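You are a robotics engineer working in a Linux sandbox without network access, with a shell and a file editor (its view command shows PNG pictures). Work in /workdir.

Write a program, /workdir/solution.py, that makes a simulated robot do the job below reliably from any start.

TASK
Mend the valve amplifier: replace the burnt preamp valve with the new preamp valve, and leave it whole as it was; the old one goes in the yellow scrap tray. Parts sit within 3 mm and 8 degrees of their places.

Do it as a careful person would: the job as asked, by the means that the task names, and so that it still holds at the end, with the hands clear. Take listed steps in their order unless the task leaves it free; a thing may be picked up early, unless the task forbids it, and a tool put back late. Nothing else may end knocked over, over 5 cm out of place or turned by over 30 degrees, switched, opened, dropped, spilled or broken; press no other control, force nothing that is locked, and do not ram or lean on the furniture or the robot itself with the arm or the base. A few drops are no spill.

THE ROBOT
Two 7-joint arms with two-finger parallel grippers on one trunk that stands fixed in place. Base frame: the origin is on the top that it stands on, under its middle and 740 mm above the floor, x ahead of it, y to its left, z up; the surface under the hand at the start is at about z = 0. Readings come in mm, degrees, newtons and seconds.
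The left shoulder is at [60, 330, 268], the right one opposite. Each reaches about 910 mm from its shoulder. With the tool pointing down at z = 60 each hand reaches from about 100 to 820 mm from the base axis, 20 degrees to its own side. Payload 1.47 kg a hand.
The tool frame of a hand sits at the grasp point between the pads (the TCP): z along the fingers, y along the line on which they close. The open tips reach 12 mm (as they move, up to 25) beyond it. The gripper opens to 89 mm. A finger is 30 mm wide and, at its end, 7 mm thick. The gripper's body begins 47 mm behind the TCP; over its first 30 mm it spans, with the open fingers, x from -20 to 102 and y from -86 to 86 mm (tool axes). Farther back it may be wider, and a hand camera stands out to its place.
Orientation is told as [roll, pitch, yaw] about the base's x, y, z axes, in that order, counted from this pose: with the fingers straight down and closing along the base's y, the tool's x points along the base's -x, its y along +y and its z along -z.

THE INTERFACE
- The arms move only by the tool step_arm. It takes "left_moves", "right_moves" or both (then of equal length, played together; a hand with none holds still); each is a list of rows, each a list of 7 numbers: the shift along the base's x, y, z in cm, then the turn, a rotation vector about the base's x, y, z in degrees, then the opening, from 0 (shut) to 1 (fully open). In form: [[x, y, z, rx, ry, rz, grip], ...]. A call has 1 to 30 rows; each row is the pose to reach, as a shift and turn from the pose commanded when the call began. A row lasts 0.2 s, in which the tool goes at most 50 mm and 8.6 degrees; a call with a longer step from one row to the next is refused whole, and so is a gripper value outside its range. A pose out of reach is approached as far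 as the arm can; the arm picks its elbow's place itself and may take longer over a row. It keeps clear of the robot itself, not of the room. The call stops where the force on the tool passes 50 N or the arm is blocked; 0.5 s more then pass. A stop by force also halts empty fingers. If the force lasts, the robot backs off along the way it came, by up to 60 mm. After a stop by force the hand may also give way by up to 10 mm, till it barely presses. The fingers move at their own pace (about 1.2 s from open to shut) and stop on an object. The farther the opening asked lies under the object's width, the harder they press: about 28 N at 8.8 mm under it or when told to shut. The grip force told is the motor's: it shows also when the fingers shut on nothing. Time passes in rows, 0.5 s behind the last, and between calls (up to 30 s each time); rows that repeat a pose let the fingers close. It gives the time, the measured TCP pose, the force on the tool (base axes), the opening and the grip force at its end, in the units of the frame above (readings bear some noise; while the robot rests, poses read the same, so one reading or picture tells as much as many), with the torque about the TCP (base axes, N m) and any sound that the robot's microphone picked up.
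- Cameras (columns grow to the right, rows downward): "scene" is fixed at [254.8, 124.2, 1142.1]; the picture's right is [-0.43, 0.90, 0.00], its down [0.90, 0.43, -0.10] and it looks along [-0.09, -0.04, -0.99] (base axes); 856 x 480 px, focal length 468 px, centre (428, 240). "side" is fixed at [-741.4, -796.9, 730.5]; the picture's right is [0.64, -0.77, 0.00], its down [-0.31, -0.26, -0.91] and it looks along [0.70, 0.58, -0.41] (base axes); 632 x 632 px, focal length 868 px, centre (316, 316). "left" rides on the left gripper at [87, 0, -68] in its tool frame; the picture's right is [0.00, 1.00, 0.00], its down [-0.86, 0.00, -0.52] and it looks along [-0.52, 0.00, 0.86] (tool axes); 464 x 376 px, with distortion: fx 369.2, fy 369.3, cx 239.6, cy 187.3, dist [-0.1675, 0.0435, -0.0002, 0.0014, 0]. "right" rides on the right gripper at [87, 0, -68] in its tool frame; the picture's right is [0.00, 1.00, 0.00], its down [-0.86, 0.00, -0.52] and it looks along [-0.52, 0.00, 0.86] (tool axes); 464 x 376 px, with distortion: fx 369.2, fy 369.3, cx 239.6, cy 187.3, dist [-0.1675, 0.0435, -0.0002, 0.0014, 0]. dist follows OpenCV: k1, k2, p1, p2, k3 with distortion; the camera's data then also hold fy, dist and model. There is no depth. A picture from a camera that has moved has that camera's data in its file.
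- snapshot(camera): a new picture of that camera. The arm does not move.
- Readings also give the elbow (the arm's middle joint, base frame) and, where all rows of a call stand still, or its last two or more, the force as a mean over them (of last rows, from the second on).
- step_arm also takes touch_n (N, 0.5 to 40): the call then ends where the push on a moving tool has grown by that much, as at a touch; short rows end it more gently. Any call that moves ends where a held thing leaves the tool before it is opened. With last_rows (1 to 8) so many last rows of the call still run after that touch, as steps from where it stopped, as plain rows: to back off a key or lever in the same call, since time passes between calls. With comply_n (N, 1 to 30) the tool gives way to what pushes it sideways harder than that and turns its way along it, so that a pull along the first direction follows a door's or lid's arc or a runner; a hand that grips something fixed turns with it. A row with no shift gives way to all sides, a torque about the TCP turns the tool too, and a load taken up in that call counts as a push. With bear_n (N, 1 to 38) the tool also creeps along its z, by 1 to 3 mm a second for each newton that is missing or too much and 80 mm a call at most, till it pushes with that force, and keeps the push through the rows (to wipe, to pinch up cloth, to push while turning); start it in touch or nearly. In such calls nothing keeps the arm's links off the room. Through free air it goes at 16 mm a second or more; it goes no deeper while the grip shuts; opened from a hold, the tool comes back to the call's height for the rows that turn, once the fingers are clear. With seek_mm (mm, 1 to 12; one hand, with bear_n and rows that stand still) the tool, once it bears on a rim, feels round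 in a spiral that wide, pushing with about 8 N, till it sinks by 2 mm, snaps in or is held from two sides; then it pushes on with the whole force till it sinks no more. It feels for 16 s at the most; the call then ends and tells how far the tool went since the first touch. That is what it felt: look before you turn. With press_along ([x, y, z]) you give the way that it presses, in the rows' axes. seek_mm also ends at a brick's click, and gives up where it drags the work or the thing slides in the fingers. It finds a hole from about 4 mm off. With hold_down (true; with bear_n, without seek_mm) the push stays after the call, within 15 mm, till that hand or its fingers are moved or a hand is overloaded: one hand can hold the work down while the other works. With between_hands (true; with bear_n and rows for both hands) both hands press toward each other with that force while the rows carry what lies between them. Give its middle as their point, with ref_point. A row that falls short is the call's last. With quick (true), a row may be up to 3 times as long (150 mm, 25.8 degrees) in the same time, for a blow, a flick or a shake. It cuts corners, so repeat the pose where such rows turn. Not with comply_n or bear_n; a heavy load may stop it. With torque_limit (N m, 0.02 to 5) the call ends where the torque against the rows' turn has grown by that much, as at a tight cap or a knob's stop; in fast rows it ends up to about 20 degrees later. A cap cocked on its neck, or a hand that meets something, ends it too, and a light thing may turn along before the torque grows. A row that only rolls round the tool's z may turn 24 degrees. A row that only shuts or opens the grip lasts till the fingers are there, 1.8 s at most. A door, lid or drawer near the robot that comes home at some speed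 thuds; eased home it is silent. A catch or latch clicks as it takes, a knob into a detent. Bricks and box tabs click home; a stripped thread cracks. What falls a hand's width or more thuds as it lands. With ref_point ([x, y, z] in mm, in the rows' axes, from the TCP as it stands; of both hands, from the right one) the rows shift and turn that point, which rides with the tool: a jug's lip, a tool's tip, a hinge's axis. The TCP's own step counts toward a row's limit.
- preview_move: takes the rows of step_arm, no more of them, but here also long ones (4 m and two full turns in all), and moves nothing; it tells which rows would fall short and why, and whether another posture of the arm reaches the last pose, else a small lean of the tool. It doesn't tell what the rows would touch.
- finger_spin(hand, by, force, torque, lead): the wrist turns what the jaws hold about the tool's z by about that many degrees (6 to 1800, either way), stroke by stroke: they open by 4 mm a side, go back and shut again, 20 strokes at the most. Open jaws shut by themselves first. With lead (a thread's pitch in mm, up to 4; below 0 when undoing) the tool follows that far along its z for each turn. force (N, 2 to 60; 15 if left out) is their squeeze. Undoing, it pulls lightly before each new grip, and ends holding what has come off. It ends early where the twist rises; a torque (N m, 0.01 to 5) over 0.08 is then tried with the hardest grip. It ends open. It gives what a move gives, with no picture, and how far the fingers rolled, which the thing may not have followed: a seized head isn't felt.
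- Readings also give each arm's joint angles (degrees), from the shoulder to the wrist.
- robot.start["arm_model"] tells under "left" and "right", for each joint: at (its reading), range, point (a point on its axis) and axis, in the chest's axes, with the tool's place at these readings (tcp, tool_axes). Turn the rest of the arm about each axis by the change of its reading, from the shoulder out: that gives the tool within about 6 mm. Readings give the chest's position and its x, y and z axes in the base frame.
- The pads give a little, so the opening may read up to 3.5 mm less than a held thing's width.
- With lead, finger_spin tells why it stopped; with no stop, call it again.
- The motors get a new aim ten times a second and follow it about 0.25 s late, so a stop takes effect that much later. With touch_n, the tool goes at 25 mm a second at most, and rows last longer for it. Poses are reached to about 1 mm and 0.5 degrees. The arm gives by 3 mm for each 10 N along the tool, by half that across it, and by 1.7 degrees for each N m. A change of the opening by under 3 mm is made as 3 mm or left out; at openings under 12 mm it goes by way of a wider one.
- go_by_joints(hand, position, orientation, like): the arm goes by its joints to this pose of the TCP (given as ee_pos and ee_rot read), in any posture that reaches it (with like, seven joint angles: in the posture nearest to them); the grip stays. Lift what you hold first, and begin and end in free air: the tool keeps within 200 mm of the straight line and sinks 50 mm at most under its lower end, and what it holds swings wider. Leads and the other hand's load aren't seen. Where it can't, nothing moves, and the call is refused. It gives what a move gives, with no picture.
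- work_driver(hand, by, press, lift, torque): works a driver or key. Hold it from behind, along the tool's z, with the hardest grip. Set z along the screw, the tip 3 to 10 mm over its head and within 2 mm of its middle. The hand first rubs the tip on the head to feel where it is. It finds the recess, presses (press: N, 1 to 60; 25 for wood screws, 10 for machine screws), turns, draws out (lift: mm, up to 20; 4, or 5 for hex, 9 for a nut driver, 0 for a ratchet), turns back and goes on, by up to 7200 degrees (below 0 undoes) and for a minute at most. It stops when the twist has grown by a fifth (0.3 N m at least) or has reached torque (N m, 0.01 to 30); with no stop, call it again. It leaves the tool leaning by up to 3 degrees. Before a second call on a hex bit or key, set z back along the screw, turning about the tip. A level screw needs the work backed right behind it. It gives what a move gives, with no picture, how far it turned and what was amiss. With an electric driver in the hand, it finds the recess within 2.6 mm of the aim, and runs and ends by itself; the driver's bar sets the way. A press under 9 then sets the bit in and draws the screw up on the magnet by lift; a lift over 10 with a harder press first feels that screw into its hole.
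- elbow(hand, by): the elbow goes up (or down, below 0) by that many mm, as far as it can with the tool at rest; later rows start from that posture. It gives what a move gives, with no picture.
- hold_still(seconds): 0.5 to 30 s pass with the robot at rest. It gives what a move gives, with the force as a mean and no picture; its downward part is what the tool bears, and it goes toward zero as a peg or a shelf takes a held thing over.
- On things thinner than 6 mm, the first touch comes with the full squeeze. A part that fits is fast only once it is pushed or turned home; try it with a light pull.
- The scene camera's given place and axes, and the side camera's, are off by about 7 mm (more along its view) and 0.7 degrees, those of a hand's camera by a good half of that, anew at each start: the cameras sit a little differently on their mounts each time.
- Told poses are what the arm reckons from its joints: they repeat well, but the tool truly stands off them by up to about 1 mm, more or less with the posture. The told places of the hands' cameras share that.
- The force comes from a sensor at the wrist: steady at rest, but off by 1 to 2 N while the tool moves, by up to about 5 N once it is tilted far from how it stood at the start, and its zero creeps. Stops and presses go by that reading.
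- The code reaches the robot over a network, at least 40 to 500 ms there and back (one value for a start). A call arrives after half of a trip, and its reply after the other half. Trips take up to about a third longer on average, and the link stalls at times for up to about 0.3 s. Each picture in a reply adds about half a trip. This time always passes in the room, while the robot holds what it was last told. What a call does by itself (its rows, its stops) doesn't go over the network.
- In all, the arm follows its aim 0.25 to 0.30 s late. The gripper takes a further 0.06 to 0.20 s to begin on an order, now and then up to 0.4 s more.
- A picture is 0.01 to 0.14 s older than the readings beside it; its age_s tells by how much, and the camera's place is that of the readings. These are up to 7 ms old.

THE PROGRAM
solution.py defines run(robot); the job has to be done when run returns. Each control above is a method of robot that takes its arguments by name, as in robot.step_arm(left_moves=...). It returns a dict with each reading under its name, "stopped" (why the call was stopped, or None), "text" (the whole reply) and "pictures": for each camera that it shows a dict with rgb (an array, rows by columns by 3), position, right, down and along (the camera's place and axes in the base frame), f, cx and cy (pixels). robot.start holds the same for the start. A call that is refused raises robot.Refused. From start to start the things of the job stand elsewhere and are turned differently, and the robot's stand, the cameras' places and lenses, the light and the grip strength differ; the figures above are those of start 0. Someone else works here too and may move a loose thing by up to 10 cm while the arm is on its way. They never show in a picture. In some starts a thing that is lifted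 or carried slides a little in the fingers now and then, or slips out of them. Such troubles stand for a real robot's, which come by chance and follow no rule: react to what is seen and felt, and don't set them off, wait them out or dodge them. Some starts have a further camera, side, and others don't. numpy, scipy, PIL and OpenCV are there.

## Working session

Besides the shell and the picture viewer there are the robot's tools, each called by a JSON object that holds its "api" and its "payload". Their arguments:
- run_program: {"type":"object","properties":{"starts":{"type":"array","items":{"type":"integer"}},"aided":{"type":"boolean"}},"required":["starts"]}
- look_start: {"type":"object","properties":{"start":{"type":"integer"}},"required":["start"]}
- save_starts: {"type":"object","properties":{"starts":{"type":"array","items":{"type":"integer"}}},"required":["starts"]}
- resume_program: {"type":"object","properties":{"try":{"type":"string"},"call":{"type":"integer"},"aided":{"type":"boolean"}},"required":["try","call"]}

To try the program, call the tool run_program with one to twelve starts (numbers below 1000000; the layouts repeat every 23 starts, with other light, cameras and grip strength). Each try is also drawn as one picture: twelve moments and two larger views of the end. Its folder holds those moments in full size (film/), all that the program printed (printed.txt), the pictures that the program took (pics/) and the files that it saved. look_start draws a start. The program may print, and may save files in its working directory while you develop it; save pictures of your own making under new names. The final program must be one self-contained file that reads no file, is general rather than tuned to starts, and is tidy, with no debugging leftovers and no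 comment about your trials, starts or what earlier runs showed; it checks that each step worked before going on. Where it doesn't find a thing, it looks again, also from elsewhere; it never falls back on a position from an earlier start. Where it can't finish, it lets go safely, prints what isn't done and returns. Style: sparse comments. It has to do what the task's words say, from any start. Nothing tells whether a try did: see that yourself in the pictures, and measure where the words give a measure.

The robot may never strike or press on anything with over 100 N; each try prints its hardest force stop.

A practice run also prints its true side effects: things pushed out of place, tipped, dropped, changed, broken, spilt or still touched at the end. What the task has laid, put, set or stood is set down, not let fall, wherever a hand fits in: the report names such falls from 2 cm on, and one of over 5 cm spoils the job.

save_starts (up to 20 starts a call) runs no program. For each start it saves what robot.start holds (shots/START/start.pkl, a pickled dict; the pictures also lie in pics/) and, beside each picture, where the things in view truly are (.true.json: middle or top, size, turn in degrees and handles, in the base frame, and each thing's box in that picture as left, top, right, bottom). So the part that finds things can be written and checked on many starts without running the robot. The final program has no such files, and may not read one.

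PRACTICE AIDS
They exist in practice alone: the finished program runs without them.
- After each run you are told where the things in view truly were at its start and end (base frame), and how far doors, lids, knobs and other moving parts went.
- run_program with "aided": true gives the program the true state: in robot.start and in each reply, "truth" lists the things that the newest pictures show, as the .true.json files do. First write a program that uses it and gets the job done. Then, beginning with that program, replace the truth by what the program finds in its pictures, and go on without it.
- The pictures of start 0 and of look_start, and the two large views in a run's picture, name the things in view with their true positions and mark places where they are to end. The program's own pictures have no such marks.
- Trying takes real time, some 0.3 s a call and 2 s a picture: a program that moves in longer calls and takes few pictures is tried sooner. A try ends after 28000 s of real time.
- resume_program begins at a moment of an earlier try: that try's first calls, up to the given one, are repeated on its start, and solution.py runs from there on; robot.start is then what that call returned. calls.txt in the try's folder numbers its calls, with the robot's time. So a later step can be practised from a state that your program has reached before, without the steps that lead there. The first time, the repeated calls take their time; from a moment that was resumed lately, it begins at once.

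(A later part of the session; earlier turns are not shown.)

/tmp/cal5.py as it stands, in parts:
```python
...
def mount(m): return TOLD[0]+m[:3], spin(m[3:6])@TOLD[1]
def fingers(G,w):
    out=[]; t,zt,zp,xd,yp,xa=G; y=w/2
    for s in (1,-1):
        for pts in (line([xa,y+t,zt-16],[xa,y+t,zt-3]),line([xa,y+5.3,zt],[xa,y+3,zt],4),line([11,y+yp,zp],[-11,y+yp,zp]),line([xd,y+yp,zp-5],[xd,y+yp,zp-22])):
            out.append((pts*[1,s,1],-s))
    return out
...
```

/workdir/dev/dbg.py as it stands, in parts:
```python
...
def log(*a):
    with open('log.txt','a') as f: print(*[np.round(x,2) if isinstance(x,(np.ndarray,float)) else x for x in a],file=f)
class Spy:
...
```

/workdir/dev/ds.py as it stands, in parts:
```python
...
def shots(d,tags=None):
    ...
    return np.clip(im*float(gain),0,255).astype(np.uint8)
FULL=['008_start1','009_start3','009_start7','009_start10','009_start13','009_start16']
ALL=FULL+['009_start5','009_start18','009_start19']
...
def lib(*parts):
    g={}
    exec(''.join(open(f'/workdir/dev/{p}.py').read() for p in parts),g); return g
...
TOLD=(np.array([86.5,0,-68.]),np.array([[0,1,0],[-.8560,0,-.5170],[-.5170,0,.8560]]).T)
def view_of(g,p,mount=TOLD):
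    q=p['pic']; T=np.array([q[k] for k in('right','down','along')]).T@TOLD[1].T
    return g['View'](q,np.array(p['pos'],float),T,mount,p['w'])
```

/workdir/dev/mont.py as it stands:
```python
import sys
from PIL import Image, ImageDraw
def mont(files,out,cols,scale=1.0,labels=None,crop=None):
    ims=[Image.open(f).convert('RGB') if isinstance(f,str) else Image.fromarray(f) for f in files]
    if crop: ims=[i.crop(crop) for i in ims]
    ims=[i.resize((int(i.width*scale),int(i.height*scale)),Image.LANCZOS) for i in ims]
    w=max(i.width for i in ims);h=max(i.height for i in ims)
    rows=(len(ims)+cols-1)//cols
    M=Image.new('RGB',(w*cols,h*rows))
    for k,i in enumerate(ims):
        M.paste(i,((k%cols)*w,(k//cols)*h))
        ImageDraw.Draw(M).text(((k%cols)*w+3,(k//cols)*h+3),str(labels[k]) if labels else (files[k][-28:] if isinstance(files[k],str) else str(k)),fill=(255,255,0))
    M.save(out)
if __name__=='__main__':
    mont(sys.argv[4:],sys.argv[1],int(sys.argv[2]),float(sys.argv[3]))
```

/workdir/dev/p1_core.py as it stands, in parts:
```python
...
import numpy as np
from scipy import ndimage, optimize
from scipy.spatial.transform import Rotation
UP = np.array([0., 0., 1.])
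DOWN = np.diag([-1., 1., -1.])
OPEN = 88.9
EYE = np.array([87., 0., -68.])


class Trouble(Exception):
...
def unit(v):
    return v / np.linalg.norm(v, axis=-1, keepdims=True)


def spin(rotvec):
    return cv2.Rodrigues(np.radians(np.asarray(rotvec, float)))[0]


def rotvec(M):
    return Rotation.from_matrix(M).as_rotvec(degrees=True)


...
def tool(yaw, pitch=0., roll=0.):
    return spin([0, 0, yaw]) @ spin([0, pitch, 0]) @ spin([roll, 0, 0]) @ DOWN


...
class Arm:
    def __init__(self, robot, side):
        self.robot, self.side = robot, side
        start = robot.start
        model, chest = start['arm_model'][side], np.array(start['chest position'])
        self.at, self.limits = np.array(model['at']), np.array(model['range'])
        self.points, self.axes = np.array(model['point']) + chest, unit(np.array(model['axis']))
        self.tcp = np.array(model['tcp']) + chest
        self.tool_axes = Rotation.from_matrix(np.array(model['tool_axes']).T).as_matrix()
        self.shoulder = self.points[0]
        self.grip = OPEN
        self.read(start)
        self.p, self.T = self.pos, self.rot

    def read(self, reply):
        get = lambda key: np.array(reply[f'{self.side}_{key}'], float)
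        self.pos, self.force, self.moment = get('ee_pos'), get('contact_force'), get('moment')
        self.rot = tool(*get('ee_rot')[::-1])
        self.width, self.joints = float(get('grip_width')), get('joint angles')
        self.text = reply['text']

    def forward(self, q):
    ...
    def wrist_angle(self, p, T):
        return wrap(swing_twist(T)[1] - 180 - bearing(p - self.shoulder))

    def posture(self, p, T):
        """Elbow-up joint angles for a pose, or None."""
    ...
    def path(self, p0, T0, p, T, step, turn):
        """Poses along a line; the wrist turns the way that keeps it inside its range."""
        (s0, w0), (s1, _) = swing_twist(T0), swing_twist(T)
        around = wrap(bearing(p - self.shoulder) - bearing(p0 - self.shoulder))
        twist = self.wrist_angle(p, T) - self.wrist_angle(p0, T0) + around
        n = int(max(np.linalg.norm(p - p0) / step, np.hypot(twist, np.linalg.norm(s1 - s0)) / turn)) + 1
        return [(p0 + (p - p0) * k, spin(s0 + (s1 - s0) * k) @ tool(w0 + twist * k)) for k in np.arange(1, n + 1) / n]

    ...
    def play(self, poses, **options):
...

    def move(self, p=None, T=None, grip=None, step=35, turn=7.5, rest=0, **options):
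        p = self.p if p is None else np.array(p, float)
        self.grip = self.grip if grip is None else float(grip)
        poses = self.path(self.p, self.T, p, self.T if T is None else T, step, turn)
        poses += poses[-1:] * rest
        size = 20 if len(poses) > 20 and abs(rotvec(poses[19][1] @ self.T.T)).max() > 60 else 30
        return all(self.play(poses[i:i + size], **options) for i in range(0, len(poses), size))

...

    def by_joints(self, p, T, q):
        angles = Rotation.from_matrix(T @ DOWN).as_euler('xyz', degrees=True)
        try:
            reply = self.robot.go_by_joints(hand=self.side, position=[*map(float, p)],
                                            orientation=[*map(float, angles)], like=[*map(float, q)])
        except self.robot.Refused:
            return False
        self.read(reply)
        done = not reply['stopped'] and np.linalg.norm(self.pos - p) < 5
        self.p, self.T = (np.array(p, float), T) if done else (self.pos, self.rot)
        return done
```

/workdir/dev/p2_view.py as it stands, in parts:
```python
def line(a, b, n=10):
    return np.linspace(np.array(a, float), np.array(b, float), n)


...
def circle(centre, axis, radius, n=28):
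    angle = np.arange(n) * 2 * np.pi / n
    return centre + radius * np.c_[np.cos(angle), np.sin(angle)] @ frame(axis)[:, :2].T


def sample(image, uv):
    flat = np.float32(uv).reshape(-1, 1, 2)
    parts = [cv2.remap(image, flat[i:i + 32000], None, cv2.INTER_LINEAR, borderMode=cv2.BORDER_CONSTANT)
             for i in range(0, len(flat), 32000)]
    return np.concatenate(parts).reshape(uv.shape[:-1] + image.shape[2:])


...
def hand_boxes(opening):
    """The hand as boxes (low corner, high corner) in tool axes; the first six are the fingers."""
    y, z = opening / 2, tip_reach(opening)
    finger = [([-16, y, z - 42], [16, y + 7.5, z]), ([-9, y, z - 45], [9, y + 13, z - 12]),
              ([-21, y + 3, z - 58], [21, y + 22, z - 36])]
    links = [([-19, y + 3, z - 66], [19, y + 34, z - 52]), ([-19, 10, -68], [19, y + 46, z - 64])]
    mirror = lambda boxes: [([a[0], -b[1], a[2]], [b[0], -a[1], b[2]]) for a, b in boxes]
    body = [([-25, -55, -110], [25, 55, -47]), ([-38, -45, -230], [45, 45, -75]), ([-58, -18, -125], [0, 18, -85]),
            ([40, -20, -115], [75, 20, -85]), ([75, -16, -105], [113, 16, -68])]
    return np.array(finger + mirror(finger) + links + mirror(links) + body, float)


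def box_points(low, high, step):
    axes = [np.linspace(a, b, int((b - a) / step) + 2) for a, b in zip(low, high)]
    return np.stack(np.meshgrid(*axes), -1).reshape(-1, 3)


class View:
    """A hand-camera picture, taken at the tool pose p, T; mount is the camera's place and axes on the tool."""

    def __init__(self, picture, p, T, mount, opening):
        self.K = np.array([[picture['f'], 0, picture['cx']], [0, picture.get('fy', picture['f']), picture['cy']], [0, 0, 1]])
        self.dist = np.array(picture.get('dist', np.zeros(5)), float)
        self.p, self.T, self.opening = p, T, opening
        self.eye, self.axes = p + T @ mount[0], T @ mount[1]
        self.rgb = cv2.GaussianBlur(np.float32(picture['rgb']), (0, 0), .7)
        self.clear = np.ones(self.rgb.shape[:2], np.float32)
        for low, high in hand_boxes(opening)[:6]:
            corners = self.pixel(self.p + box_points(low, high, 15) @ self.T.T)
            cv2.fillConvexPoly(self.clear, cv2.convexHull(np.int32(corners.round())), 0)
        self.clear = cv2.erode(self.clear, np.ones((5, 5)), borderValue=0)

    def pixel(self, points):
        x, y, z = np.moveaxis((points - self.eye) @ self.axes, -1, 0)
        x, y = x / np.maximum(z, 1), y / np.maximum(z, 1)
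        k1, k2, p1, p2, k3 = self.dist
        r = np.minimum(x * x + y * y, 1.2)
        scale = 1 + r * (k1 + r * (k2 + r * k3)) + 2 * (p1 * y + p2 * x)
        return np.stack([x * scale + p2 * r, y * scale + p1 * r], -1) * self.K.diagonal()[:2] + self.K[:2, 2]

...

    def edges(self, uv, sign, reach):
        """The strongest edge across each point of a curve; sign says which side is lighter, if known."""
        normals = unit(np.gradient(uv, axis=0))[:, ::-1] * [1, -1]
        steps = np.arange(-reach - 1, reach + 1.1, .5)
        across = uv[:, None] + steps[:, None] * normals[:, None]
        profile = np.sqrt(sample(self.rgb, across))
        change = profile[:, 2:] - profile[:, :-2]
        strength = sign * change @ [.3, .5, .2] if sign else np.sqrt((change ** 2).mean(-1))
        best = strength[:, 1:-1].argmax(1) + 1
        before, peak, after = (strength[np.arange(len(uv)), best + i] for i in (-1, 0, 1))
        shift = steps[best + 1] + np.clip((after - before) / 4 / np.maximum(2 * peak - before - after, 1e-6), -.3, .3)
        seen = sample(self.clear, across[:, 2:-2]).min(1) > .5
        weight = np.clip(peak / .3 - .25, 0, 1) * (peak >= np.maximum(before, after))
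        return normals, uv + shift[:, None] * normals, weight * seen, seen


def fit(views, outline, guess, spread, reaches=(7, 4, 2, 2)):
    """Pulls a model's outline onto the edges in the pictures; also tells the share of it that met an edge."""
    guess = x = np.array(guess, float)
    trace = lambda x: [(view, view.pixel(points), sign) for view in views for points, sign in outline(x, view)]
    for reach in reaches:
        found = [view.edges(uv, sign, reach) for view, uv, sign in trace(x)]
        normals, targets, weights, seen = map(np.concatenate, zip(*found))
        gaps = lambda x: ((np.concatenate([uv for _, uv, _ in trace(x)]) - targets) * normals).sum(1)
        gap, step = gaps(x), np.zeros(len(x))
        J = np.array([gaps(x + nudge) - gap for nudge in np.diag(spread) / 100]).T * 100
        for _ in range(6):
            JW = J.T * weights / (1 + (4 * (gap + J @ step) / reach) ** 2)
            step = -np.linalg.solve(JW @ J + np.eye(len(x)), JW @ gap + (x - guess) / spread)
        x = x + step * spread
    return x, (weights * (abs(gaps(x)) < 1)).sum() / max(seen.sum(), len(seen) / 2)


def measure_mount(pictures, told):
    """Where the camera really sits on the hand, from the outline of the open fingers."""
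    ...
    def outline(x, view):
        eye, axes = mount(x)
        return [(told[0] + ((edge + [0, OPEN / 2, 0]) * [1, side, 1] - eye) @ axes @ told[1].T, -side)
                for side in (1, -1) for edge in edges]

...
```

View /tmp/m1.png

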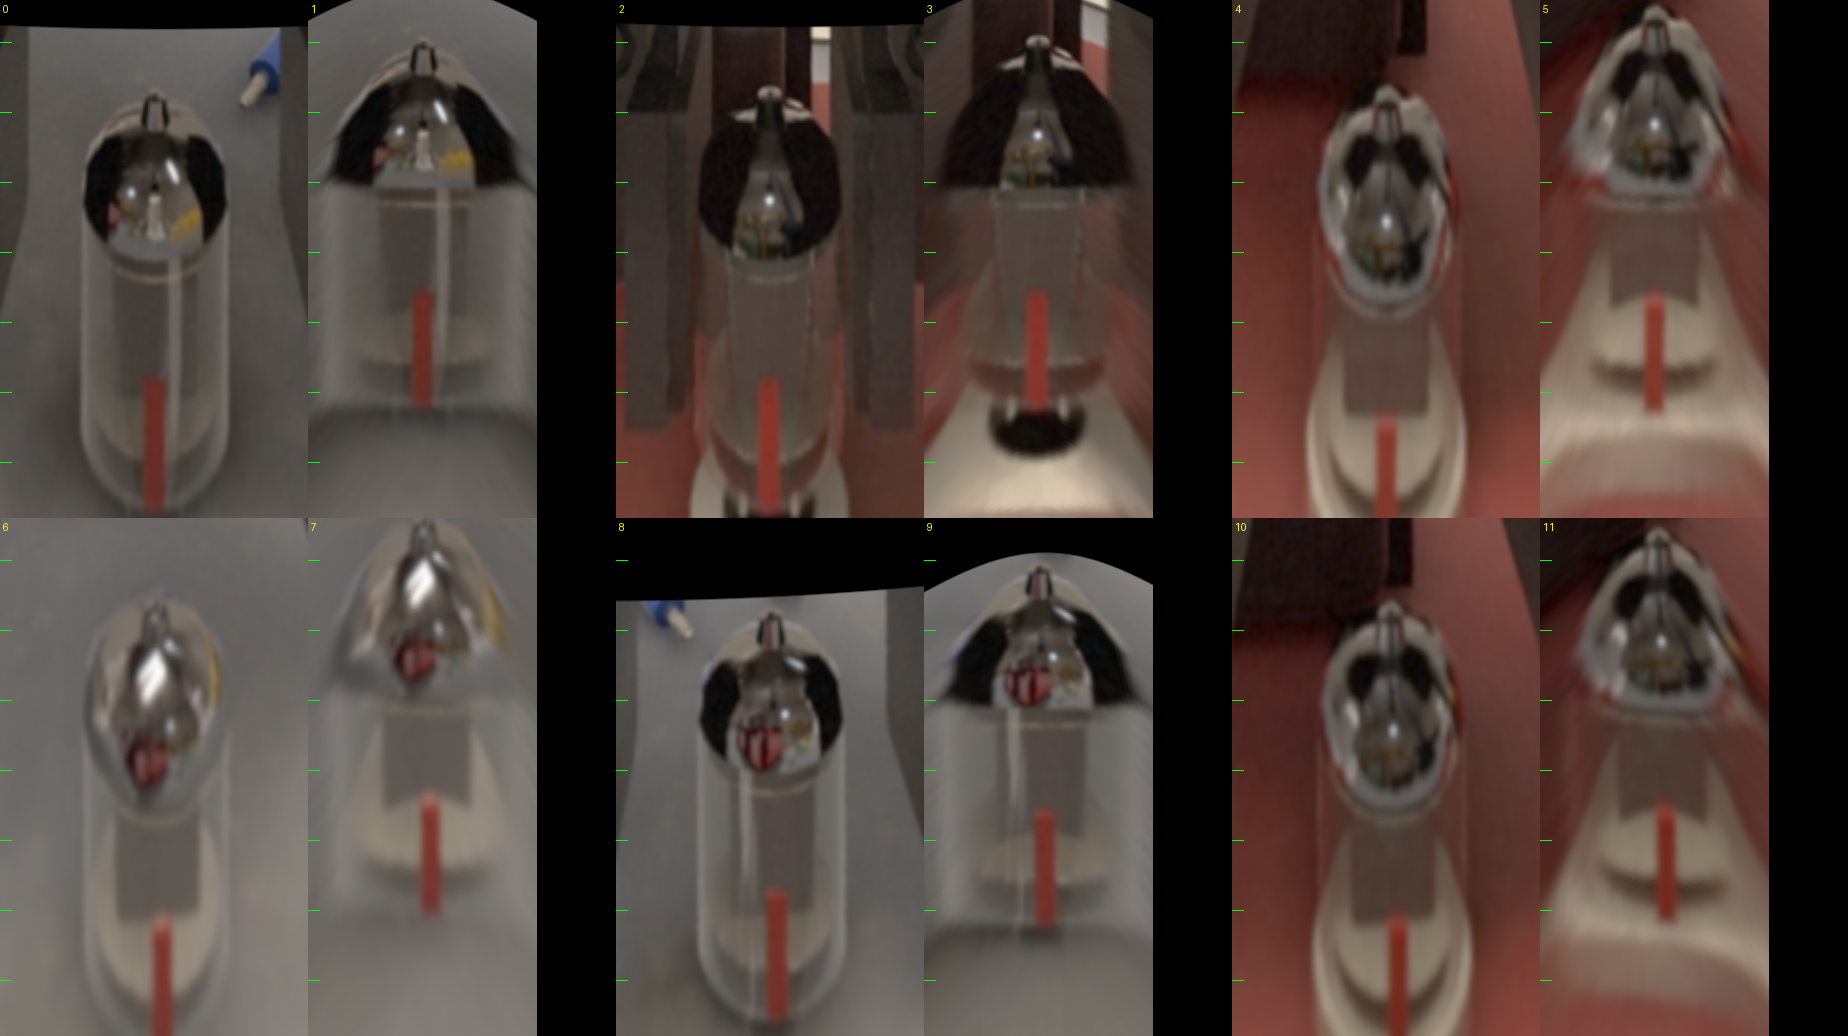

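```bash
cd /workdir; cat >> dev/ds.py <<'E'
def views_of(g,d,tags=None):
    S=shots(d); m=g['measure_mount']([p['pic'] for p in S if p['w']>88 and p['tag'] in('survey','vfar','cage')],TOLD)
    out=[]
    for p in S:
        if tags is None or p['tag'] in tags:
            v=view_of(g,p,m); v.info=p; out.append(v)
    return out
E
cat > /tmp/vf.py <<'E'
import sys,time; sys.path.insert(0,'dev')
from ds import *
g=lib('p1_core','p2_view'); globals().update(g)
np.set_printoptions(precision=2,suppress=True,linewidth=200)
def cues(v):
    logs=np.log(v.rgb+10); light=logs@np.float32([.3,.5,.2])
    slope=np.hypot(cv2.Sobel(light,-1,1,0),cv2.Sobel(light,-1,0,1))/8
    busy=slope/(slope+.04)
    hue=logs-light[...,None]
    tint=np.linalg.norm(hue-np.median(hue[(np.ptp(hue,axis=2)<.3)&(v.clear>0)],0),axis=2)
    return np.dstack([light,busy,np.minimum(tint,.4),v.clear]).astype(np.float32)
def dome(v,X):
    ray=unit(X-v.eye); e1=unit(np.cross(ray,v.axes[:,1])); e2=np.cross(ray,e1)
    a=v.pixel(X); u1=v.pixel(X+10.5*e1)-a; u2=v.pixel(X+10.5*e2)-a
    an=np.arange(12)*np.pi/6; n=u1[:,None]*np.cos(an)[:,None]+u2[:,None]*np.sin(an)[:,None]
    P=sample(v.cues,a[:,None,None]+n[:,:,None]*np.array([.35,.75,1.3])[:,None])
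    dark=np.tanh((P[:,:,2,0]-P[:,:,1,0])/.25).mean(1)
    dark2=np.tanh((P[:,:,2,0]-P[:,:,0,0])/.25).mean(1)
    return np.c_[dark,dark2,P[:,:,:2,1].mean((1,2)),P[:,:,2,1].mean(1),P[:,:,:2,2].mean((1,2))],P[:,:,:,3].min((1,2))>.5
W=np.array([.7,.3,1.5,-.5,-2])
for d in ALL:
    A=views_of(g,d,['survey','vfar'])
    for name,V in (('survey',A[1:3]),('all',A[1:])):
        t=V[-1].info['t']['new preamp valve']; c=np.array(t['centre'])
        for v in V: v.cues=cues(v)
        t0=time.time()
        G=np.stack(np.meshgrid(np.arange(-30,260,3.),np.arange(-330,-50,3.),[10.5,22.5,31,39.5,51.5],indexing='ij'),-1); X=G.reshape(-1,3)
        F=[dome(v,X) for v in V]
        f=sum(a*b[:,None] for a,b in F)/np.maximum(sum(b for a,b in F),len(V)*.75)[:,None]
        s=f@W; near=np.linalg.norm((X-c)[:,:2],axis=1)<25
        i=np.where(near,s,-9).argmax(); j=np.where(~near,s,-9).argmax()
        print(d[4:].ljust(8),name.ljust(6),len(V),X[i]-c*[1,1,0],'%.2f'%s[i],f[i],'|',X[j],'%.2f'%s[j],f[j],'%.1fs'%(time.time()-t0))
E
python3 /tmp/vf.py
```

```text
start1   survey 2 [ 1.   4.  51.5] 1.09 [0.56 0.2  0.72 0.51 0.1 ] | [159.  -60.   51.5] 1.11 [0.69 0.78 0.67 0.56 0.17] 0.4s
start1   all    5 [ 4.   4.  51.5] 1.02 [0.43 0.54 0.69 0.56 0.1 ] | [  -3.  -300.    22.5] 1.12 [0.44 0.65 0.56 0.37 0.02] 0.9s
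start3   survey 2 [-1.  -1.  39.5] 1.45 [0.85 0.58 0.76 0.45 0.12] | [ 120.  -300.    10.5] 1.02 [0.31 0.67 0.55 0.35 0.02] 0.4s
start3   all    5 [-1.  -1.  39.5] 1.32 [0.78 0.49 0.74 0.42 0.14] | [   6.  -294.    22.5] 1.03 [0.33 0.65 0.54 0.36 0.02] 0.9s
start7   survey 2 [-1.   0.  51.5] 1.44 [0.55 0.47 0.8  0.38 0.05] | [162.  -63.   51.5] 1.12 [0.63 0.83 0.67 0.54 0.16] 0.3s
start7   all    4 [-1.   0.  51.5] 1.32 [0.52 0.34 0.78 0.4  0.06] | [   0. -300.   31.] 1.14 [0.47 0.78 0.55 0.4  0.02] 0.6s
start10  survey 2 [ 3.   3.  39.5] 1.52 [0.78 0.62 0.78 0.52 0.06] | [ 108.  -276.    10.5] 1.15 [0.57 0.75 0.57 0.53 0.03] 0.3s
start10  all    5 [ 0.   0.  39.5] 1.44 [0.67 0.48 0.73 0.34 0.06] | [   3. -294.   31.] 1.21 [0.53 0.81 0.56 0.39 0.02] 0.7s
start13  survey 2 [ 0.   3.  51.5] 1.40 [0.62 0.48 0.81 0.47 0.08] | [   0. -297.   31.] 1.02 [0.38 0.65 0.53 0.38 0.03] 0.3s
start13  all    5 [ 0.   3.  51.5] 1.14 [0.46 0.32 0.78 0.5  0.1 ] | [   0.  -297.    22.5] 1.23 [0.52 0.79 0.6  0.45 0.03] 0.7s
start16  survey 2 [ 0.   1.  39.5] 1.49 [0.78 0.7  0.73 0.38 0.08] | [132.  -84.   51.5] 1.03 [0.42 0.65 0.59 0.34 0.09] 0.3s
start16  all    4 [ 0.  -2.  39.5] 1.43 [0.78 0.41 0.74 0.35 0.09] | [ 117.  -288.    10.5] 0.92 [0.29 0.59 0.49 0.31 0.02] 0.6s
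start5   survey 2 [20.  7. 31.] 1.25 [0.58 0.78 0.65 0.48 0.06] | [162.  -57.   51.5] 1.21 [0.7  0.83 0.67 0.53 0.14] 0.3s
start5   all    5 [-4.  7. 31.] 0.95 [0.33 0.15 0.75 0.4  0.13] | [  -3.  -300.    22.5] 1.17 [0.57 0.73 0.53 0.43 0.01] 0.7s
start18  survey 2 [-17.    1.   10.5] 1.54 [0.8  0.79 0.69 0.4  0.05] | [ 105.  -270.    22.5] 1.04 [0.38 0.76 0.58 0.54 0.03] 0.3s
start18  all    5 [-17.    1.   10.5] 1.41 [0.65 0.61 0.69 0.35 0.05] | [  -3. -297.   31.] 1.19 [0.51 0.75 0.56 0.39 0.02] 0.7s
start19  survey 2 [18.   3.  10.5] 1.44 [0.8  0.8  0.65 0.46 0.05] | [162.  -63.   51.5] 1.12 [0.6  0.78 0.67 0.49 0.15] 0.3s
start19  all    5 [15.   3.  10.5] 1.36 [0.62 0.66 0.72 0.45 0.06] | [  96.  -273.    10.5] 0.97 [0.34 0.42 0.6  0.5  0.03] 0.8s
```

```bash
cd /workdir; cat > /tmp/or.py <<'E'
import sys; sys.path.insert(0,'dev')
from ds import *
g=lib('p1_core','p2_view'); globals().update(g)
V=views_of(g,'009_start3',['cage','open','survey'])
C=np.array([135,70,0.]); ims=[]
def ortho(v,z,s=2):
    us=np.arange(130,-90,-1/s); vs=np.arange(170,-170,-1/s)
    P=np.stack(np.meshgrid(us,vs,[z],indexing='ij'),-1)[:,:,0]+C
    im=np.clip(sample(v.rgb,v.pixel(P))*1.6,0,255).astype(np.uint8)
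    for u in range(-80,130,20):
        im[int((130-u)*s),::4]=(0,255,0); cv2.putText(im,str(u),(0,int((130-u)*s)),0,.4,(0,255,255))
    for w in range(-160,170,20):
        im[::4,int((170-w)*s)]=(0,255,0); cv2.putText(im,str(w),(int((170-w)*s),435),0,.35,(0,255,255))
    return im
print([(v.info['n'],v.info['tag']) for v in V])
mont([ortho(V[0],118),ortho(V[4],118),ortho(V[0],60),ortho(V[6],60)],'/tmp/m1.png',2,1)
E
python3 /tmp/or.py
```

```text
[(6, 'survey'), (8, 'survey'), (10, 'survey'), (32, 'cage'), (35, 'cage'), (38, 'cage'), (41, 'cage'), (64, 'open'), (67, 'open'), (70, 'open')]
```

View /tmp/m1.png

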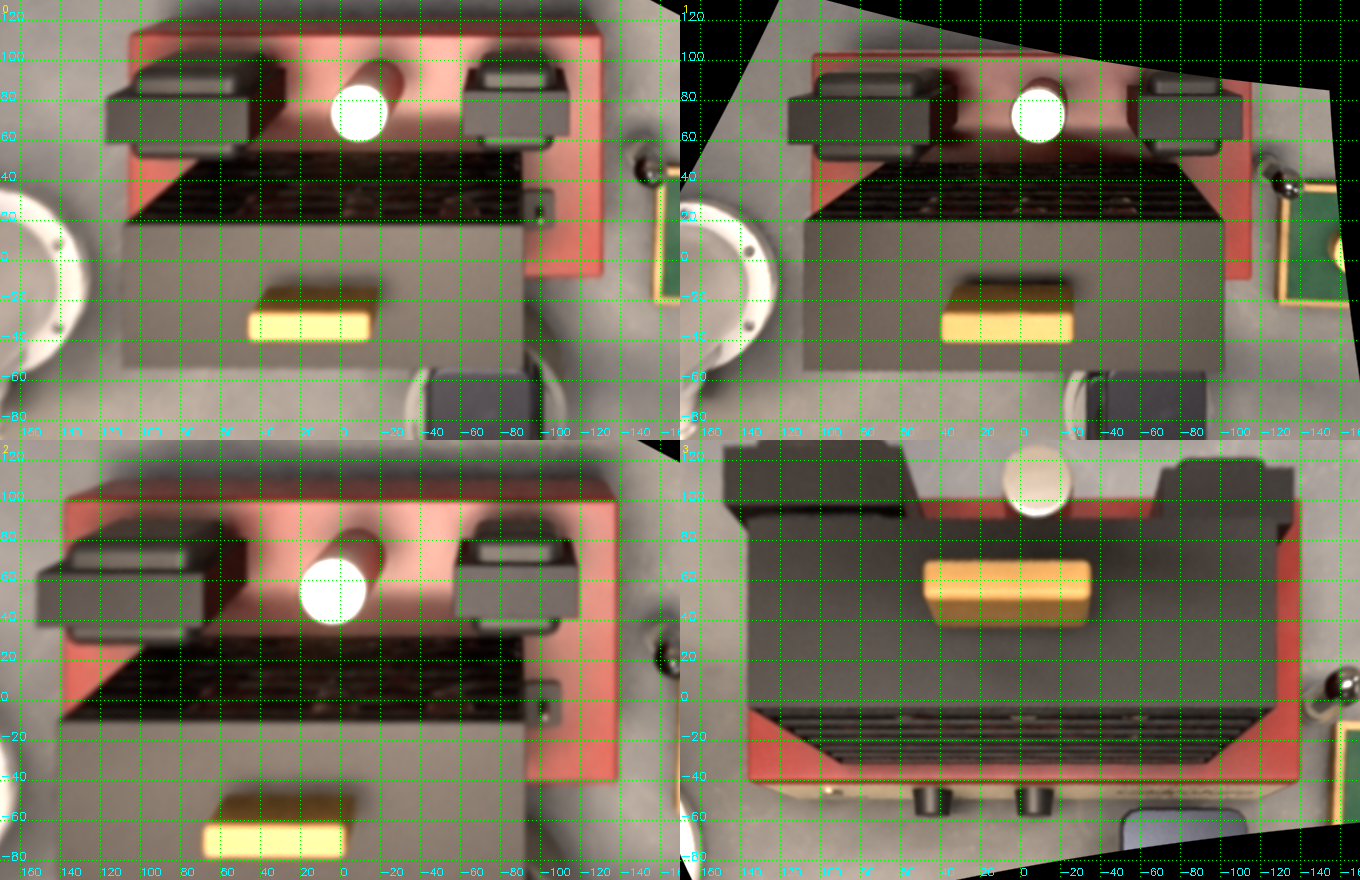

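```bash
cd /workdir; cat > /tmp/cs.py <<'E'
import sys; sys.path.insert(0,'dev')
from ds import *
g=lib('p1_core','p2_view'); globals().update(g)
np.set_printoptions(precision=2,suppress=True,linewidth=200)
acc={}
for d in ALL:
    V=views_of(g,d,['survey','cage','tray','cagepark','vfar'])
    T={}
    for v in V: 
        for k,t in v.info['t'].items(): T.setdefault(k,t)
    C=np.array(T['valve cage']['centre'])*[1,1,0]; B=np.array(T['spare valve board']['centre'])*[1,1,0]; Y=np.array(T['yellow scrap tray']['centre'])*[1,1,0]
    def hue(rgb): l=np.log(rgb+10); return np.stack([l[...,0]-l[...,1],l[...,2]-l[...,1],l[...,1]],-1)
    w=np.median(np.concatenate([hue(v.rgb)[v.clear>0][::7] for v in V[:3]]),0); print(d,w)
    for v in V:
        pts={'red':[C+[80,-35,60],C+[80,25,60],C+[0,-128,60],C+[97,0,60]],'tray':[Y+[0,0,4],Y+[30,20,4],Y+[-30,-25,4]],'mat':[[300,-150,0],[270,-200,0],[200,-400,0],[280,200,0]],'floor':[[-400,-200,-740],[-700,0,-740]],'leaf':[]}
        if v.info['tag'] in('survey','cage'): pts['handle']=[C+[0,0,170]]; pts['roof']=[C+[0,60,147],C+[0,-60,147]]
        if v.info['tag'] in('survey','vfar'): pts['felt']=[B+[0,28,12],B+[0,-28,12]]; pts['ring']=[B+[11,0,21]]
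        if v.info['tag'] in('tray','cagepark','cage'): pts['red']=[] if v.info['tag']!='cage' else pts['red'][:2]
        for k,P in pts.items():
            for X in P:
                uv=v.pixel(np.array([X],float))
                if sample(v.clear,uv)[0]>.9: acc.setdefault(k,[]).append(hue(sample(v.rgb,uv))[0]-w)
for k,a in acc.items(): print(k,len(a),*[np.percentile(np.array(a)[:,i],[3,15,50,85,97]) for i in range(3)])
E
python3 /tmp/cs.py
```

```text
008_start1 [ 0.06 -0.08  4.43]
009_start3 [ 0.09 -0.09  4.52]
009_start7 [ 0.08 -0.08  4.47]
009_start10 [ 0.11 -0.11  4.54]
009_start13 [ 0.09 -0.05  4.4 ]
009_start16 [ 0.11 -0.11  4.5 ]
009_start5 [ 0.11 -0.09  4.44]
009_start18 [ 0.1  -0.08  4.55]
009_start19 [ 0.08 -0.1   4.43]
red 130 [-0.06 -0.    0.26  0.43  0.57] [-0.04 -0.03 -0.01  0.02  0.06] [-0.81 -0.5  -0.06  0.28  0.71]
mat 113 [-0.06 -0.05 -0.03 -0.02  0.18] [-0.13  0.01  0.04  0.06  0.08] [-0.84 -0.05  0.1   0.21  0.27]
floor 117 [-0.44 -0.05 -0.02  0.02  0.06] [-0.25 -0.06  0.01  0.08  0.15] [-0.74 -0.51 -0.08  0.14  0.27]
handle 33 [0.15 0.15 0.17 0.2  0.2 ] [-0.42 -0.39 -0.36 -0.33 -0.32] [0.16 0.23 0.51 0.64 0.68]
roof 78 [-0.03 -0.02  0.    0.01  0.02] [-0.02 -0.    0.    0.03  0.04] [-0.46 -0.39 -0.13 -0.02  0.11]
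felt 97 [-0.55 -0.53 -0.47 -0.43 -0.35] [-0.23 -0.21 -0.19 -0.17 -0.11] [-0.63 -0.37 -0.21 -0.1  -0.04]
ring 48 [0.11 0.13 0.14 0.15 0.18] [-0.38 -0.37 -0.32 -0.3  -0.27] [0.27 0.42 0.56 0.66 0.69]
tray 82 [0.16 0.16 0.18 0.19 0.21] [-1.1  -0.93 -0.72 -0.63 -0.58] [0.21 0.32 0.46 0.54 0.59]
```

```bash
cd /workdir; python3 - <<'E'
s=open('dev/p1_core.py').read()
a=s.index("    def move(self"); b=s.index("    def by_joints")
s=s[:a]+'''    def follow(self, poses, **options):
        return all(self.play(poses[i:i + 22], **options) for i in range(0, len(poses), 22))

    def move(self, p=None, T=None, grip=None, step=25, rest=0, **options):
        self.grip = self.grip if grip is None else float(grip)
        poses = self.path(self.p, self.T, self.p if p is None else p, self.T if T is None else T, step, 7.5)
        return self.follow(poses + poses[-1:] * rest, **options)

    def reaches(self, poses):
        poses = poses[::-1 - len(poses) // 30][::-1]
        try:
            return 'every row is in reach' in self.robot.preview_move(**{f'{self.side}_moves': self.rows(poses)})['text']
        except self.robot.Refused:
            return False

'''+s[b:]
s=s.replace("from scipy import ndimage, optimize","from scipy import ndimage")
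s=s.replace("EYE = np.array([87., 0., -68.])\n","")
open('dev/p1_core.py','w').write(s)
s=open('dev/p2_view.py').read()
s=s.replace('''    def __init__(self, picture, p, T, mount, opening):''','''    def __init__(self, picture, p, T, mount, opening, grey=0.):''')
s=s.replace('''        self.clear = np.ones(self.rgb.shape[:2], np.float32)
''','''        self.light, self.hue = light_and_hue(self.rgb)
        self.hue -= grey
        self.clear = np.ones_like(self.light)
''')
s=s.replace('''class View:''','''def light_and_hue(rgb):
    logs = np.log(np.float32(rgb) + 10)
    return logs @ np.float32(LIGHTER), logs[..., ::2] - logs[..., 1:2]


class View:''')
s=s.replace('''    def edges(self, uv, sign, reach):
        """The strongest edge across each point of a curve; sign says which side is lighter, if known."""''','''    def mask(self, colour):
        red, blue = self.hue[..., 0], self.hue[..., 1]
        return {'red': (red > .13) & (blue > -.15), 'wood': (red > .05) & (blue < -.18) & (blue > -.5),
                'yellow': (red > .05) & (blue < -.48), 'green': red < -.25,
                'grey': (abs(red) < .09) & (abs(blue) < .14)}[colour]

    def edges(self, uv, colour, reach):
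        """The strongest edge across each point of a curve; colour, if known, is what grows toward its left."""''')
s=s.replace("strength = sign * change @ [.3, .5, .2] if sign else np.sqrt((change ** 2).mean(-1))","strength = np.sqrt((change ** 2).mean(-1)) if colour is None else change @ colour")
s=s.replace("[(view, view.pixel(points), sign) for view in views for points, sign in outline(x, view)]","[(view, view.pixel(points), colour) for view in views for points, colour in outline(x, view)]")
s=s.replace("[view.edges(uv, sign, reach) for view, uv, sign in trace(x)]","[view.edges(uv, colour, reach) for view, uv, colour in trace(x)]")
s=s.replace("@ told[1].T, -side)","@ told[1].T, -side * LIGHTER)")
open('dev/p2_view.py','w').write(s)
s=open('dev/p1_core.py').read()
s=s.replace("OPEN = 88.9\n","OPEN = 88.9\nLIGHTER, REDDER, WARMER = np.array([[.3, .5, .2], [.7, -.7, 0], [.7, .1, -.6]])\n")
open('dev/p1_core.py','w').write(s)
E
cat > dev/p3_room.py <<'E'


class Pose:
    """A place on the table and a turn about the vertical."""

    def __init__(self, x, y, yaw):
        self.p, self.yaw, self.R = np.array([x, y, 0.]), yaw, spin([0, 0, yaw])

    def __call__(self, points):
        return self.p + np.asarray(points, float) @ self.R.T

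    def moved(self, x, y, yaw=0.):
        return Pose(*self([x, y, 0])[:2], self.yaw + yaw)


class Room:
    """Height maps of the things on the table."""
    CELL, CORNER = 3., np.array([-210., -570.])

    def __init__(self):
        self.xy = self.CORNER + self.CELL * np.moveaxis(np.mgrid[:300, :480], 0, -1)
        self.things, self.top = {}, np.zeros(self.xy.shape[:2])
        self.bare = self.top > 0

    def block(self, pose, half, height):
        return height * (abs((self.xy - pose.p[:2]) @ pose.R[:2, :2]) < np.add(half, 1.5)).all(-1)

    def disc(self, centre, radius, height):
        return height * (np.linalg.norm(self.xy - centre[:2], axis=-1) < radius + 1.5)

    def put(self, name, *shapes):
        self.things[name] = np.max([0 * self.top, *shapes], 0)
        self.top = np.max(list(self.things.values()), 0)

    def at(self, points, grid=None):
        grid = self.top if grid is None else grid
        i, j = np.moveaxis(np.rint((points[..., :2] - self.CORNER) / self.CELL).astype(int), -1, 0)
        return grid[np.clip(i, 0, grid.shape[0] - 1), np.clip(j, 0, grid.shape[1] - 1)]

    def depth(self, points):
        return (self.at(points) - points[..., 2]).max(-1)

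    def in_sight(self, eye, points):
        steps = np.arange(12, 230, 12)[:, None]
        return self.depth(points[..., None, :] + unit(eye - points)[..., None, :] * steps) < 0

    def spread(self, view, image, z):
        """A picture laid out on the level z, and where it shows that level."""
        uv = view.pixel(np.dstack([self.xy, np.full(self.top.shape, z)]))
        seen = sample(view.clear, uv)
        return sample(np.float32(image), uv) * seen, seen

    def match(self, views, colour, z, half, within=1.):
        """The rectangle that holds the most of a colour, with the least of it round about."""
        shown, seen = np.sum([self.spread(view, view.mask(colour), z) for view in views], 0)
        shown = shown / np.maximum(seen, 1)
        n = int(np.hypot(*half) / self.CELL) + 8
        offsets = self.CELL * np.moveaxis(np.mgrid[-n:n + 1, -n:n + 1], 0, -1)
        best = -1, None
        for yaw in range(-90, 90, 4):
            beyond = (abs(offsets @ spin([0, 0, yaw])[:2, :2]) - half).max(-1)
            inner = np.clip(.5 - beyond / self.CELL, 0, 1)
            outer = (beyond < 15) - inner
            score = cv2.filter2D(shown, -1, inner / inner.sum() - outer / outer.sum()) * within
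            if score.max() > best[0]:
                best = score.max(), Pose(*self.xy.reshape(-1, 2)[score.argmax()], yaw)
        return best

    def scan(self, views, shoulders):
        """Marks the bare table, and as a steep mound whatever is large and paper white."""
        level = np.median([view.light[view.mask('grey')] for view in views][0])
        bare, paper = np.zeros((2,) + self.top.shape, bool)
        for view in views:
            calm = np.hypot(*np.gradient(cv2.GaussianBlur(view.light, (0, 0), 1))) < .035
            bare |= self.spread(view, view.mask('grey') & calm & (abs(view.light - level) < .45), 0)[0] > .9
            paper |= self.spread(view, view.light > level + .5, 0)[0] > .5
        self.bare = ndimage.binary_closing(bare, iterations=1)
        paper &= ~self.bare & (self.xy[..., 0] > shoulders[0][0] + 180) & (self.top == 0)
        labels, count = ndimage.label(ndimage.binary_opening(paper))
        sheets = np.zeros(self.top.shape, np.uint8)
        for label in np.flatnonzero(np.bincount(labels.ravel())[1:] > 400) + 1:
            cv2.fillConvexPoly(sheets, cv2.convexHull(np.int32(np.argwhere(labels == label)[:, ::-1])), 1)
        self.put('leaflet', np.minimum(ndimage.distance_transform_edt(sheets) * self.CELL * 3, 280))
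E
cat > dev/p4_job.py <<'E'


def block_outline(pose, half, low, top, view, colour, n=9):
    """What bounds a block seen from above: a side's lower edge if it faces the eye, else its upper edge."""
    corners = np.array([[1, -1], [1, 1], [-1, 1], [-1, -1], [1, -1]]) * half
    eye = ((view.eye - pose.p) @ pose.R)[:2]
    facing = np.r_[eye, -eye] > np.r_[half, half]
    heights = np.where(facing, low, top)
    return [(pose(line([*corners[i], z], [*corners[i + 1], z], n + 2)[1:-1]), colour) for i, z in enumerate(heights)]


def amp_outline(x, view):
    amp = Pose(*x)
    chassis = block_outline(amp.moved(29.5, 0), (70.5, 139.5), [0, 0, DECK, 0], DECK, view, REDDER, 14)
    return chassis + [(circle(amp([71.5, -7.7, 111.4]), UP, 13.9), LIGHTER)]


class Job:
    def __init__(self, robot):
        self.robot, self.room = robot, Room()
        self.arm, self.other = Arm(robot, 'left'), Arm(robot, 'right')
        picture, arm = robot.start['pictures']['left'], self.arm
        self.told = arm.rot.T @ (picture['position'] - arm.pos), arm.rot.T @ camera_axes(picture)
        self.mount, self.grey = self.told, 0.
        self.load = np.zeros((0, 3))
        self.floor = 300
        room, origin = self.room, Pose(0, 0, 0)
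        room.put('robot', room.disc(arm.shoulder, 62, 900), room.disc(self.other.shoulder, 62, 900),
                 room.disc(origin.p, 46, 45), room.block(origin.moved(-9, 0), (81, 25), 100),
                 room.block(origin.moved(-100, 0), (90, 25), 900))

    def take(self):
        picture = self.robot.snapshot(camera='left')['pictures']['left']
        return picture, self.arm.pos, camera_axes(picture) @ self.told[1].T

    def view(self):
        return View(*self.take(), self.mount, self.arm.width, self.grey)

    def hull(self, opening, margin, loaded=True):
        """Points on the hand and what it holds, in tool axes; the body gets a wider margin than the fingers."""
        points = [box_points(low - margin - 3 * (i > 5), high + margin + 3 * (i > 5), 9 if i < 6 else 18)
                  for i, (low, high) in enumerate(hand_boxes(opening))]
        return np.concatenate(points + [self.load + shift for shift in box_points([-margin] * 3, [margin] * 3, 99)] * loaded)

    def route(self, p, T):
        """Rows to a pose that pass over the things on the table and round the robot's own columns."""
        arm, hull = self.arm, self.hull(self.arm.grip, 10)
        poses = [(arm.p, arm.T)] + arm.path(arm.p, arm.T, p, T, 8, 2.5)
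        share = np.linspace(0, 1, len(poses))
        floor = self.floor if np.linalg.norm((p - arm.p)[:2]) > 50 else 0
        outward = unit(((p + arm.p) / 2 - arm.shoulder) * [1, 1, 0])
        for bow in (0, 40, 80, 130):
            track = np.array([q for q, _ in poses]) + bow * np.sin(np.pi * share)[:, None] * outward
            points = np.array([q + hull @ R.T for q, (_, R) in zip(track, poses)])
            lift = np.maximum((np.maximum(self.room.at(points), floor) - points[..., 2]).max(1), 0)
            if lift.max() > 400:
                continue
            away = abs(np.arange(len(poses)) - np.arange(len(poses))[:, None])
            track[:, 2] = (track[:, 2] + lift - 8 * np.maximum(away - 2, 0)).max(1)
            fine = [(q, R) for q, (_, R) in zip(track, poses)]
            fine = arm.path(arm.p, arm.T, *fine[0], 8, 2.5) + fine + arm.path(*fine[-1], p, T, 8, 2.5)
            rows, step = [(arm.p, arm.T)], 28 if len(self.load) else 42
            for pose, (q, R) in zip(fine, fine[1:]):
                if np.linalg.norm(q - rows[-1][0]) > step or np.linalg.norm(rotvec(R @ rows[-1][1].T)) > 8:
                    rows.append(pose)
            yield rows[1:] + [(p, T)] * 2

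    def travel(self, p, T, then=None):
        """Goes to a pose if there is a way, and if the pose then is in reach from there."""
        for rows in self.route(np.array(p, float), T):
            if self.arm.reaches(rows + ([] if then is None else [(then, T)])):
                self.check(self.arm.follow(rows), 'the arm was stopped on its way')
                return True
        return False

    def check(self, good, trouble):
        if not good:
            raise Trouble(trouble)

    def aim(self, target, yaw, distance, pitch=0.):
        T = tool(yaw, pitch)
        return target - T @ (self.mount[0] + distance * self.mount[1][:, 2]), T

    def look_round(self, target, distance, count=3):
        """Views of a point from sides as different as the room allows."""
        arm, hull, options = self.arm, self.hull(self.arm.grip, 10), []
        for yaw in range(0, 360, 15):
            for farther, pitch in ((0, 0), (40, 0), (0, -12), (40, 12), (90, 0)):
                p, T = self.aim(target, yaw, distance + farther, pitch)
                if (abs(arm.wrist_angle(p, T)) < 150 and self.room.depth(p + hull @ T.T) < 0
                        and self.room.in_sight(p + T @ self.mount[0], circle(target, UP, 6, 4)).all()):
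                    options.append((arm.wrist_angle(p, T), p, T))
                    break
        if not options:
            return []
        angles = np.array([option[0] for option in options])
        span = min(np.ptp(angles), 75 * (count - 1))
        now = arm.wrist_angle(arm.p, arm.T)
        middle = np.clip(now, angles.min() + span / 2, angles.max() - span / 2)
        wanted = middle + np.linspace(-.5, .5, count) * span * (1 if now < middle else -1)
        views = []
        for angle in wanted:
            options.sort(key=lambda option: abs(option[0] - angle))
            for _ in range(min(5, len(options))):
                if self.travel(*options.pop(0)[1:]):
                    views.append(self.view())
                    break
        return views

    def park_other_arm(self):
        for q in ([100, -30, -100, 95, 0, 70, -90], [150, -10, -168, 80, 0, 75, -90]):
            self.other.by_joints(*self.other.forward(np.array(q, float))[:2], q)

    def survey(self):
        arm, room, shots = self.arm, self.room, []
        self.park_other_arm()
        arm.move(arm.p + UP * max(400 - arm.p[2], 0), grip=OPEN)
        for x, y, yaw in ((230, 470, 180), (230, 100, 180), (210, -200, 180)):
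            p, T = self.aim(np.array([x, y, 0.]), yaw, 560, 20)
            q = arm.posture(p, T)
            if (q is not None and not shots and arm.by_joints(p, T, q)) or self.travel(p, T):
                shots.append(self.take())
        self.mount = measure_mount([shot[0] for shot in shots], self.told)
        self.grey = np.median([light_and_hue(shot[0]['rgb'])[1] for shot in shots], (0, 1, 2))
        views = [View(*shot, self.mount, OPEN, self.grey) for shot in shots]
        self.find_amp(views)
        self.find_tray(views)
        score, self.board = room.match(views, 'green', 12, (44, 39))
        room.put('board', room.block(self.board, (50, 45), 12), room.disc(self.board.p, 20, 21))
        room.scan(views, [arm.shoulder])
        self.floor = 65

    def find_amp(self, views):
        room = self.room
        score, chassis = room.match(views, 'red', 50, (72, 142))
        guesses = [chassis.moved(0, 0, turn).moved(-29.5, 0) for turn in (0, 180)]
        x, share = max((fit(views, amp_outline, [*guess.p[:2], guess.yaw], [10, 10, 4], (12, 8, 5, 3, 2))
                        for guess in guesses), key=lambda result: result[1])
        self.amp = amp = Pose(*x)
        log('amp', score, x, share)
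        room.put('amp', room.block(amp.moved(29.5, 0), (70.5, 140), DECK), room.block(amp.moved(-48, 19), (9, 36), 45),
                 room.block(amp.moved(71.5, 80), (23, 36), 119), room.block(amp.moved(72, -88), (21, 27), 112),
                 room.disc(amp([71.5, -7.7, 0]), 14, 112), *(room.disc(amp([0, y, 0]), 4, 80) for y in (-101, 101)),
                 *(room.disc(amp([0, y, 0]), r, z - drop) for y, z in ((0, 139), (-56, 131)) for r, drop in ((3, 0), (10, 8))))
        room.put('cage', room.block(amp, (33, 92), 148), room.block(amp, (6, 25), 170))

    def find_tray(self, views):
        room = self.room
        score, self.tray = room.match(views, 'yellow', 18, (65, 50))
        log('tray', score, self.tray.p, self.tray.yaw)
        room.put('tray', room.block(self.tray, (66, 51), 26) - room.block(self.tray, (55, 40), 22))
E
python3 - <<'E'
s=open('/workdir/dev/p2_view.py').read()
s=s.replace('''def light_and_hue''','''def camera_axes(picture):
    return np.array([picture[key] for key in ('right', 'down', 'along')], float).T


def light_and_hue''')
s=s.replace("([-38, -45, -230], [45, 45, -75])","([-38, -45, -300], [45, 45, -75])")
s=s.replace('''    return np.stack(np.meshgrid(*axes), -1).reshape(-1, 3)
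''','''    points = np.stack(np.meshgrid(*axes), -1).reshape(-1, 3)
    return points[((points == low) | (points == high)).any(1)]
''')
open('/workdir/dev/p2_view.py','w').write(s)
s=open('/workdir/dev/p1_core.py').read()
s=s.replace("OPEN = 88.9\n","OPEN = 88.9\nDECK = 60.\n")
open('/workdir/dev/p1_core.py','w').write(s)
E
cat > dev/a2.py <<'E'

def run(robot):
    robot=Spy(robot); robot.last=robot.start
    job=Job(robot); robot.tag='survey'; job.survey()
    log('board',job.board.p,job.board.yaw)
    im=np.dstack([job.room.bare*90,np.minimum(job.room.top,255),job.room.top*0]).astype(np.uint8)[::-1,::-1]
    cv2.imwrite('room.png',im)
    robot.tag='vfar'; job.look_round(job.board.p+[0,0,25],340)
    V=np.array(robot.truth['new preamp valve']['centre'],float)
    robot.tag='vnear'; job.look_round(V,210)
E
cat > dev/mk.sh <<'E'
#!/bin/bash
cd /workdir/dev; cat p1_core.py p2_view.py p3_*.py p4_job.py dbg.py $1 > ../solution.py; python3 -m py_compile ../solution.py
E
chmod +x dev/mk.sh; dev/mk.sh a2.py
```

```text
(no output)
```

{"api": "run_program", "payload": {"starts": [18,5], "aided": true}}

```text
start 18: the program ran to its end; ended at 29 s after 27 calls; force stops 0; side effects: none; picture: runs/010_start18/film.png
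truly, at the start (base frame, mm): new preamp valve middle [35.0, -217.0, 10.0], turned 95.0 degrees; valve cage middle [135.0, 20.0, 115.0], turned -90.0 degrees; yellow scrap tray top [265.0, -332.0, 4.0], turned 90.0 degrees; amplifier leaflet middle [447.0, 123.0, 133.0], turned -94.0 degrees; valve amplifier middle [158.0, 20.0, 59.0], turned -90.0 degrees
truly, at the end (base frame, mm): new preamp valve middle [35.0, -217.0, 10.0], turned 95.0 degrees; valve cage middle [135.0, 20.0, 115.0], turned -90.0 degrees; yellow scrap tray top [265.0, -332.0, 4.0], turned 90.0 degrees; spare valve board middle [126.0, -211.0, 11.0], turned -80.0 degrees; valve amplifier middle [158.0, 20.0, 59.0], turned -90.0 degrees; yellow scrap tray middle [265.0, -332.0, 13.0], turned -90.0 degrees; blue mini plug middle [374.0, -152.0, 5.0], turned 90.0 degrees; blue mini plug middle [374.0, -188.0, 5.0], turned 90.0 degrees; blue mini plug middle [374.0, -222.0, 5.0], turned 90.0 degrees; blue mini plug middle [374.0, -258.0, 5.0], turned 90.0 degrees; blue mini plug middle [374.0, -292.0, 5.0], turned 90.0 degrees; blue mini plug middle [374.0, -328.0, 5.0], turned 90.0 degrees; blue harness lead middle [449.0, -170.0, 2.0]; blue harness lead middle [449.0, -240.0, 2.0]

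start 5: the program ran to its end; ended at 40 s after 29 calls; force stops 0; side effects: none; picture: runs/010_start5/film.png
truly, at the start (base frame, mm): new preamp valve middle [112.0, -139.0, 24.0], turned 14.0 degrees; power valve middle [135.0, 20.0, 100.0], turned -90.0 degrees; rectifier valve middle [135.0, -36.0, 96.0], turned -90.0 degrees; valve shield middle [135.0, 76.0, 89.0], turned -90.0 degrees; valve cage middle [135.0, 20.0, 115.0], turned -90.0 degrees; yellow scrap tray top [265.0, -332.0, 4.0], turned 90.0 degrees; amplifier leaflet middle [443.0, 118.0, 133.0], turned -92.0 degrees; valve amplifier middle [158.0, 20.0, 59.0], turned -90.0 degrees; blue mini plug middle [374.0, -152.0, 5.0], turned 90.0 degrees; blue harness lead middle [449.0, -169.0, 2.0]; blue mini plug middle [374.0, -188.0, 5.0], turned 90.0 degrees; blue mini plug middle [374.0, -222.0, 5.0], turned 90.0 degrees; blue mini plug middle [374.0, -258.0, 5.0], turned 90.0 degrees; blue mini plug middle [374.0, -292.0, 5.0], turned 90.0 degrees; yellow scrap tray middle [265.0, -332.0, 13.0], turned -90.0 degrees; blue mini plug middle [374.0, -328.0, 5.0], turned 90.0 degrees
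truly, at the end (base frame, mm): new preamp valve middle [112.0, -139.0, 24.0], turned 14.0 degrees; power valve middle [135.0, 20.0, 100.0], turned -90.0 degrees; rectifier valve middle [135.0, -36.0, 96.0], turned -90.0 degrees; valve shield middle [135.0, 76.0, 89.0], turned -90.0 degrees; valve cage middle [135.0, 20.0, 115.0], turned -90.0 degrees; yellow scrap tray top [265.0, -332.0, 4.0], turned 90.0 degrees; spare valve board middle [88.0, -213.0, 11.0], turned -89.0 degrees; valve amplifier middle [158.0, 20.0, 59.0], turned -90.0 degrees; yellow scrap tray middle [265.0, -332.0, 13.0], turned -90.0 degrees; blue mini plug middle [374.0, -152.0, 5.0], turned 90.0 degrees; blue mini plug middle [374.0, -188.0, 5.0], turned 90.0 degrees; blue mini plug middle [374.0, -222.0, 5.0], turned 90.0 degrees; blue mini plug middle [374.0, -258.0, 5.0], turned 90.0 degrees; blue mini plug middle [374.0, -292.0, 5.0], turned 90.0 degrees; blue mini plug middle [374.0, -328.0, 5.0], turned 90.0 degrees; blue harness lead middle [449.0, -169.0, 2.0]
```

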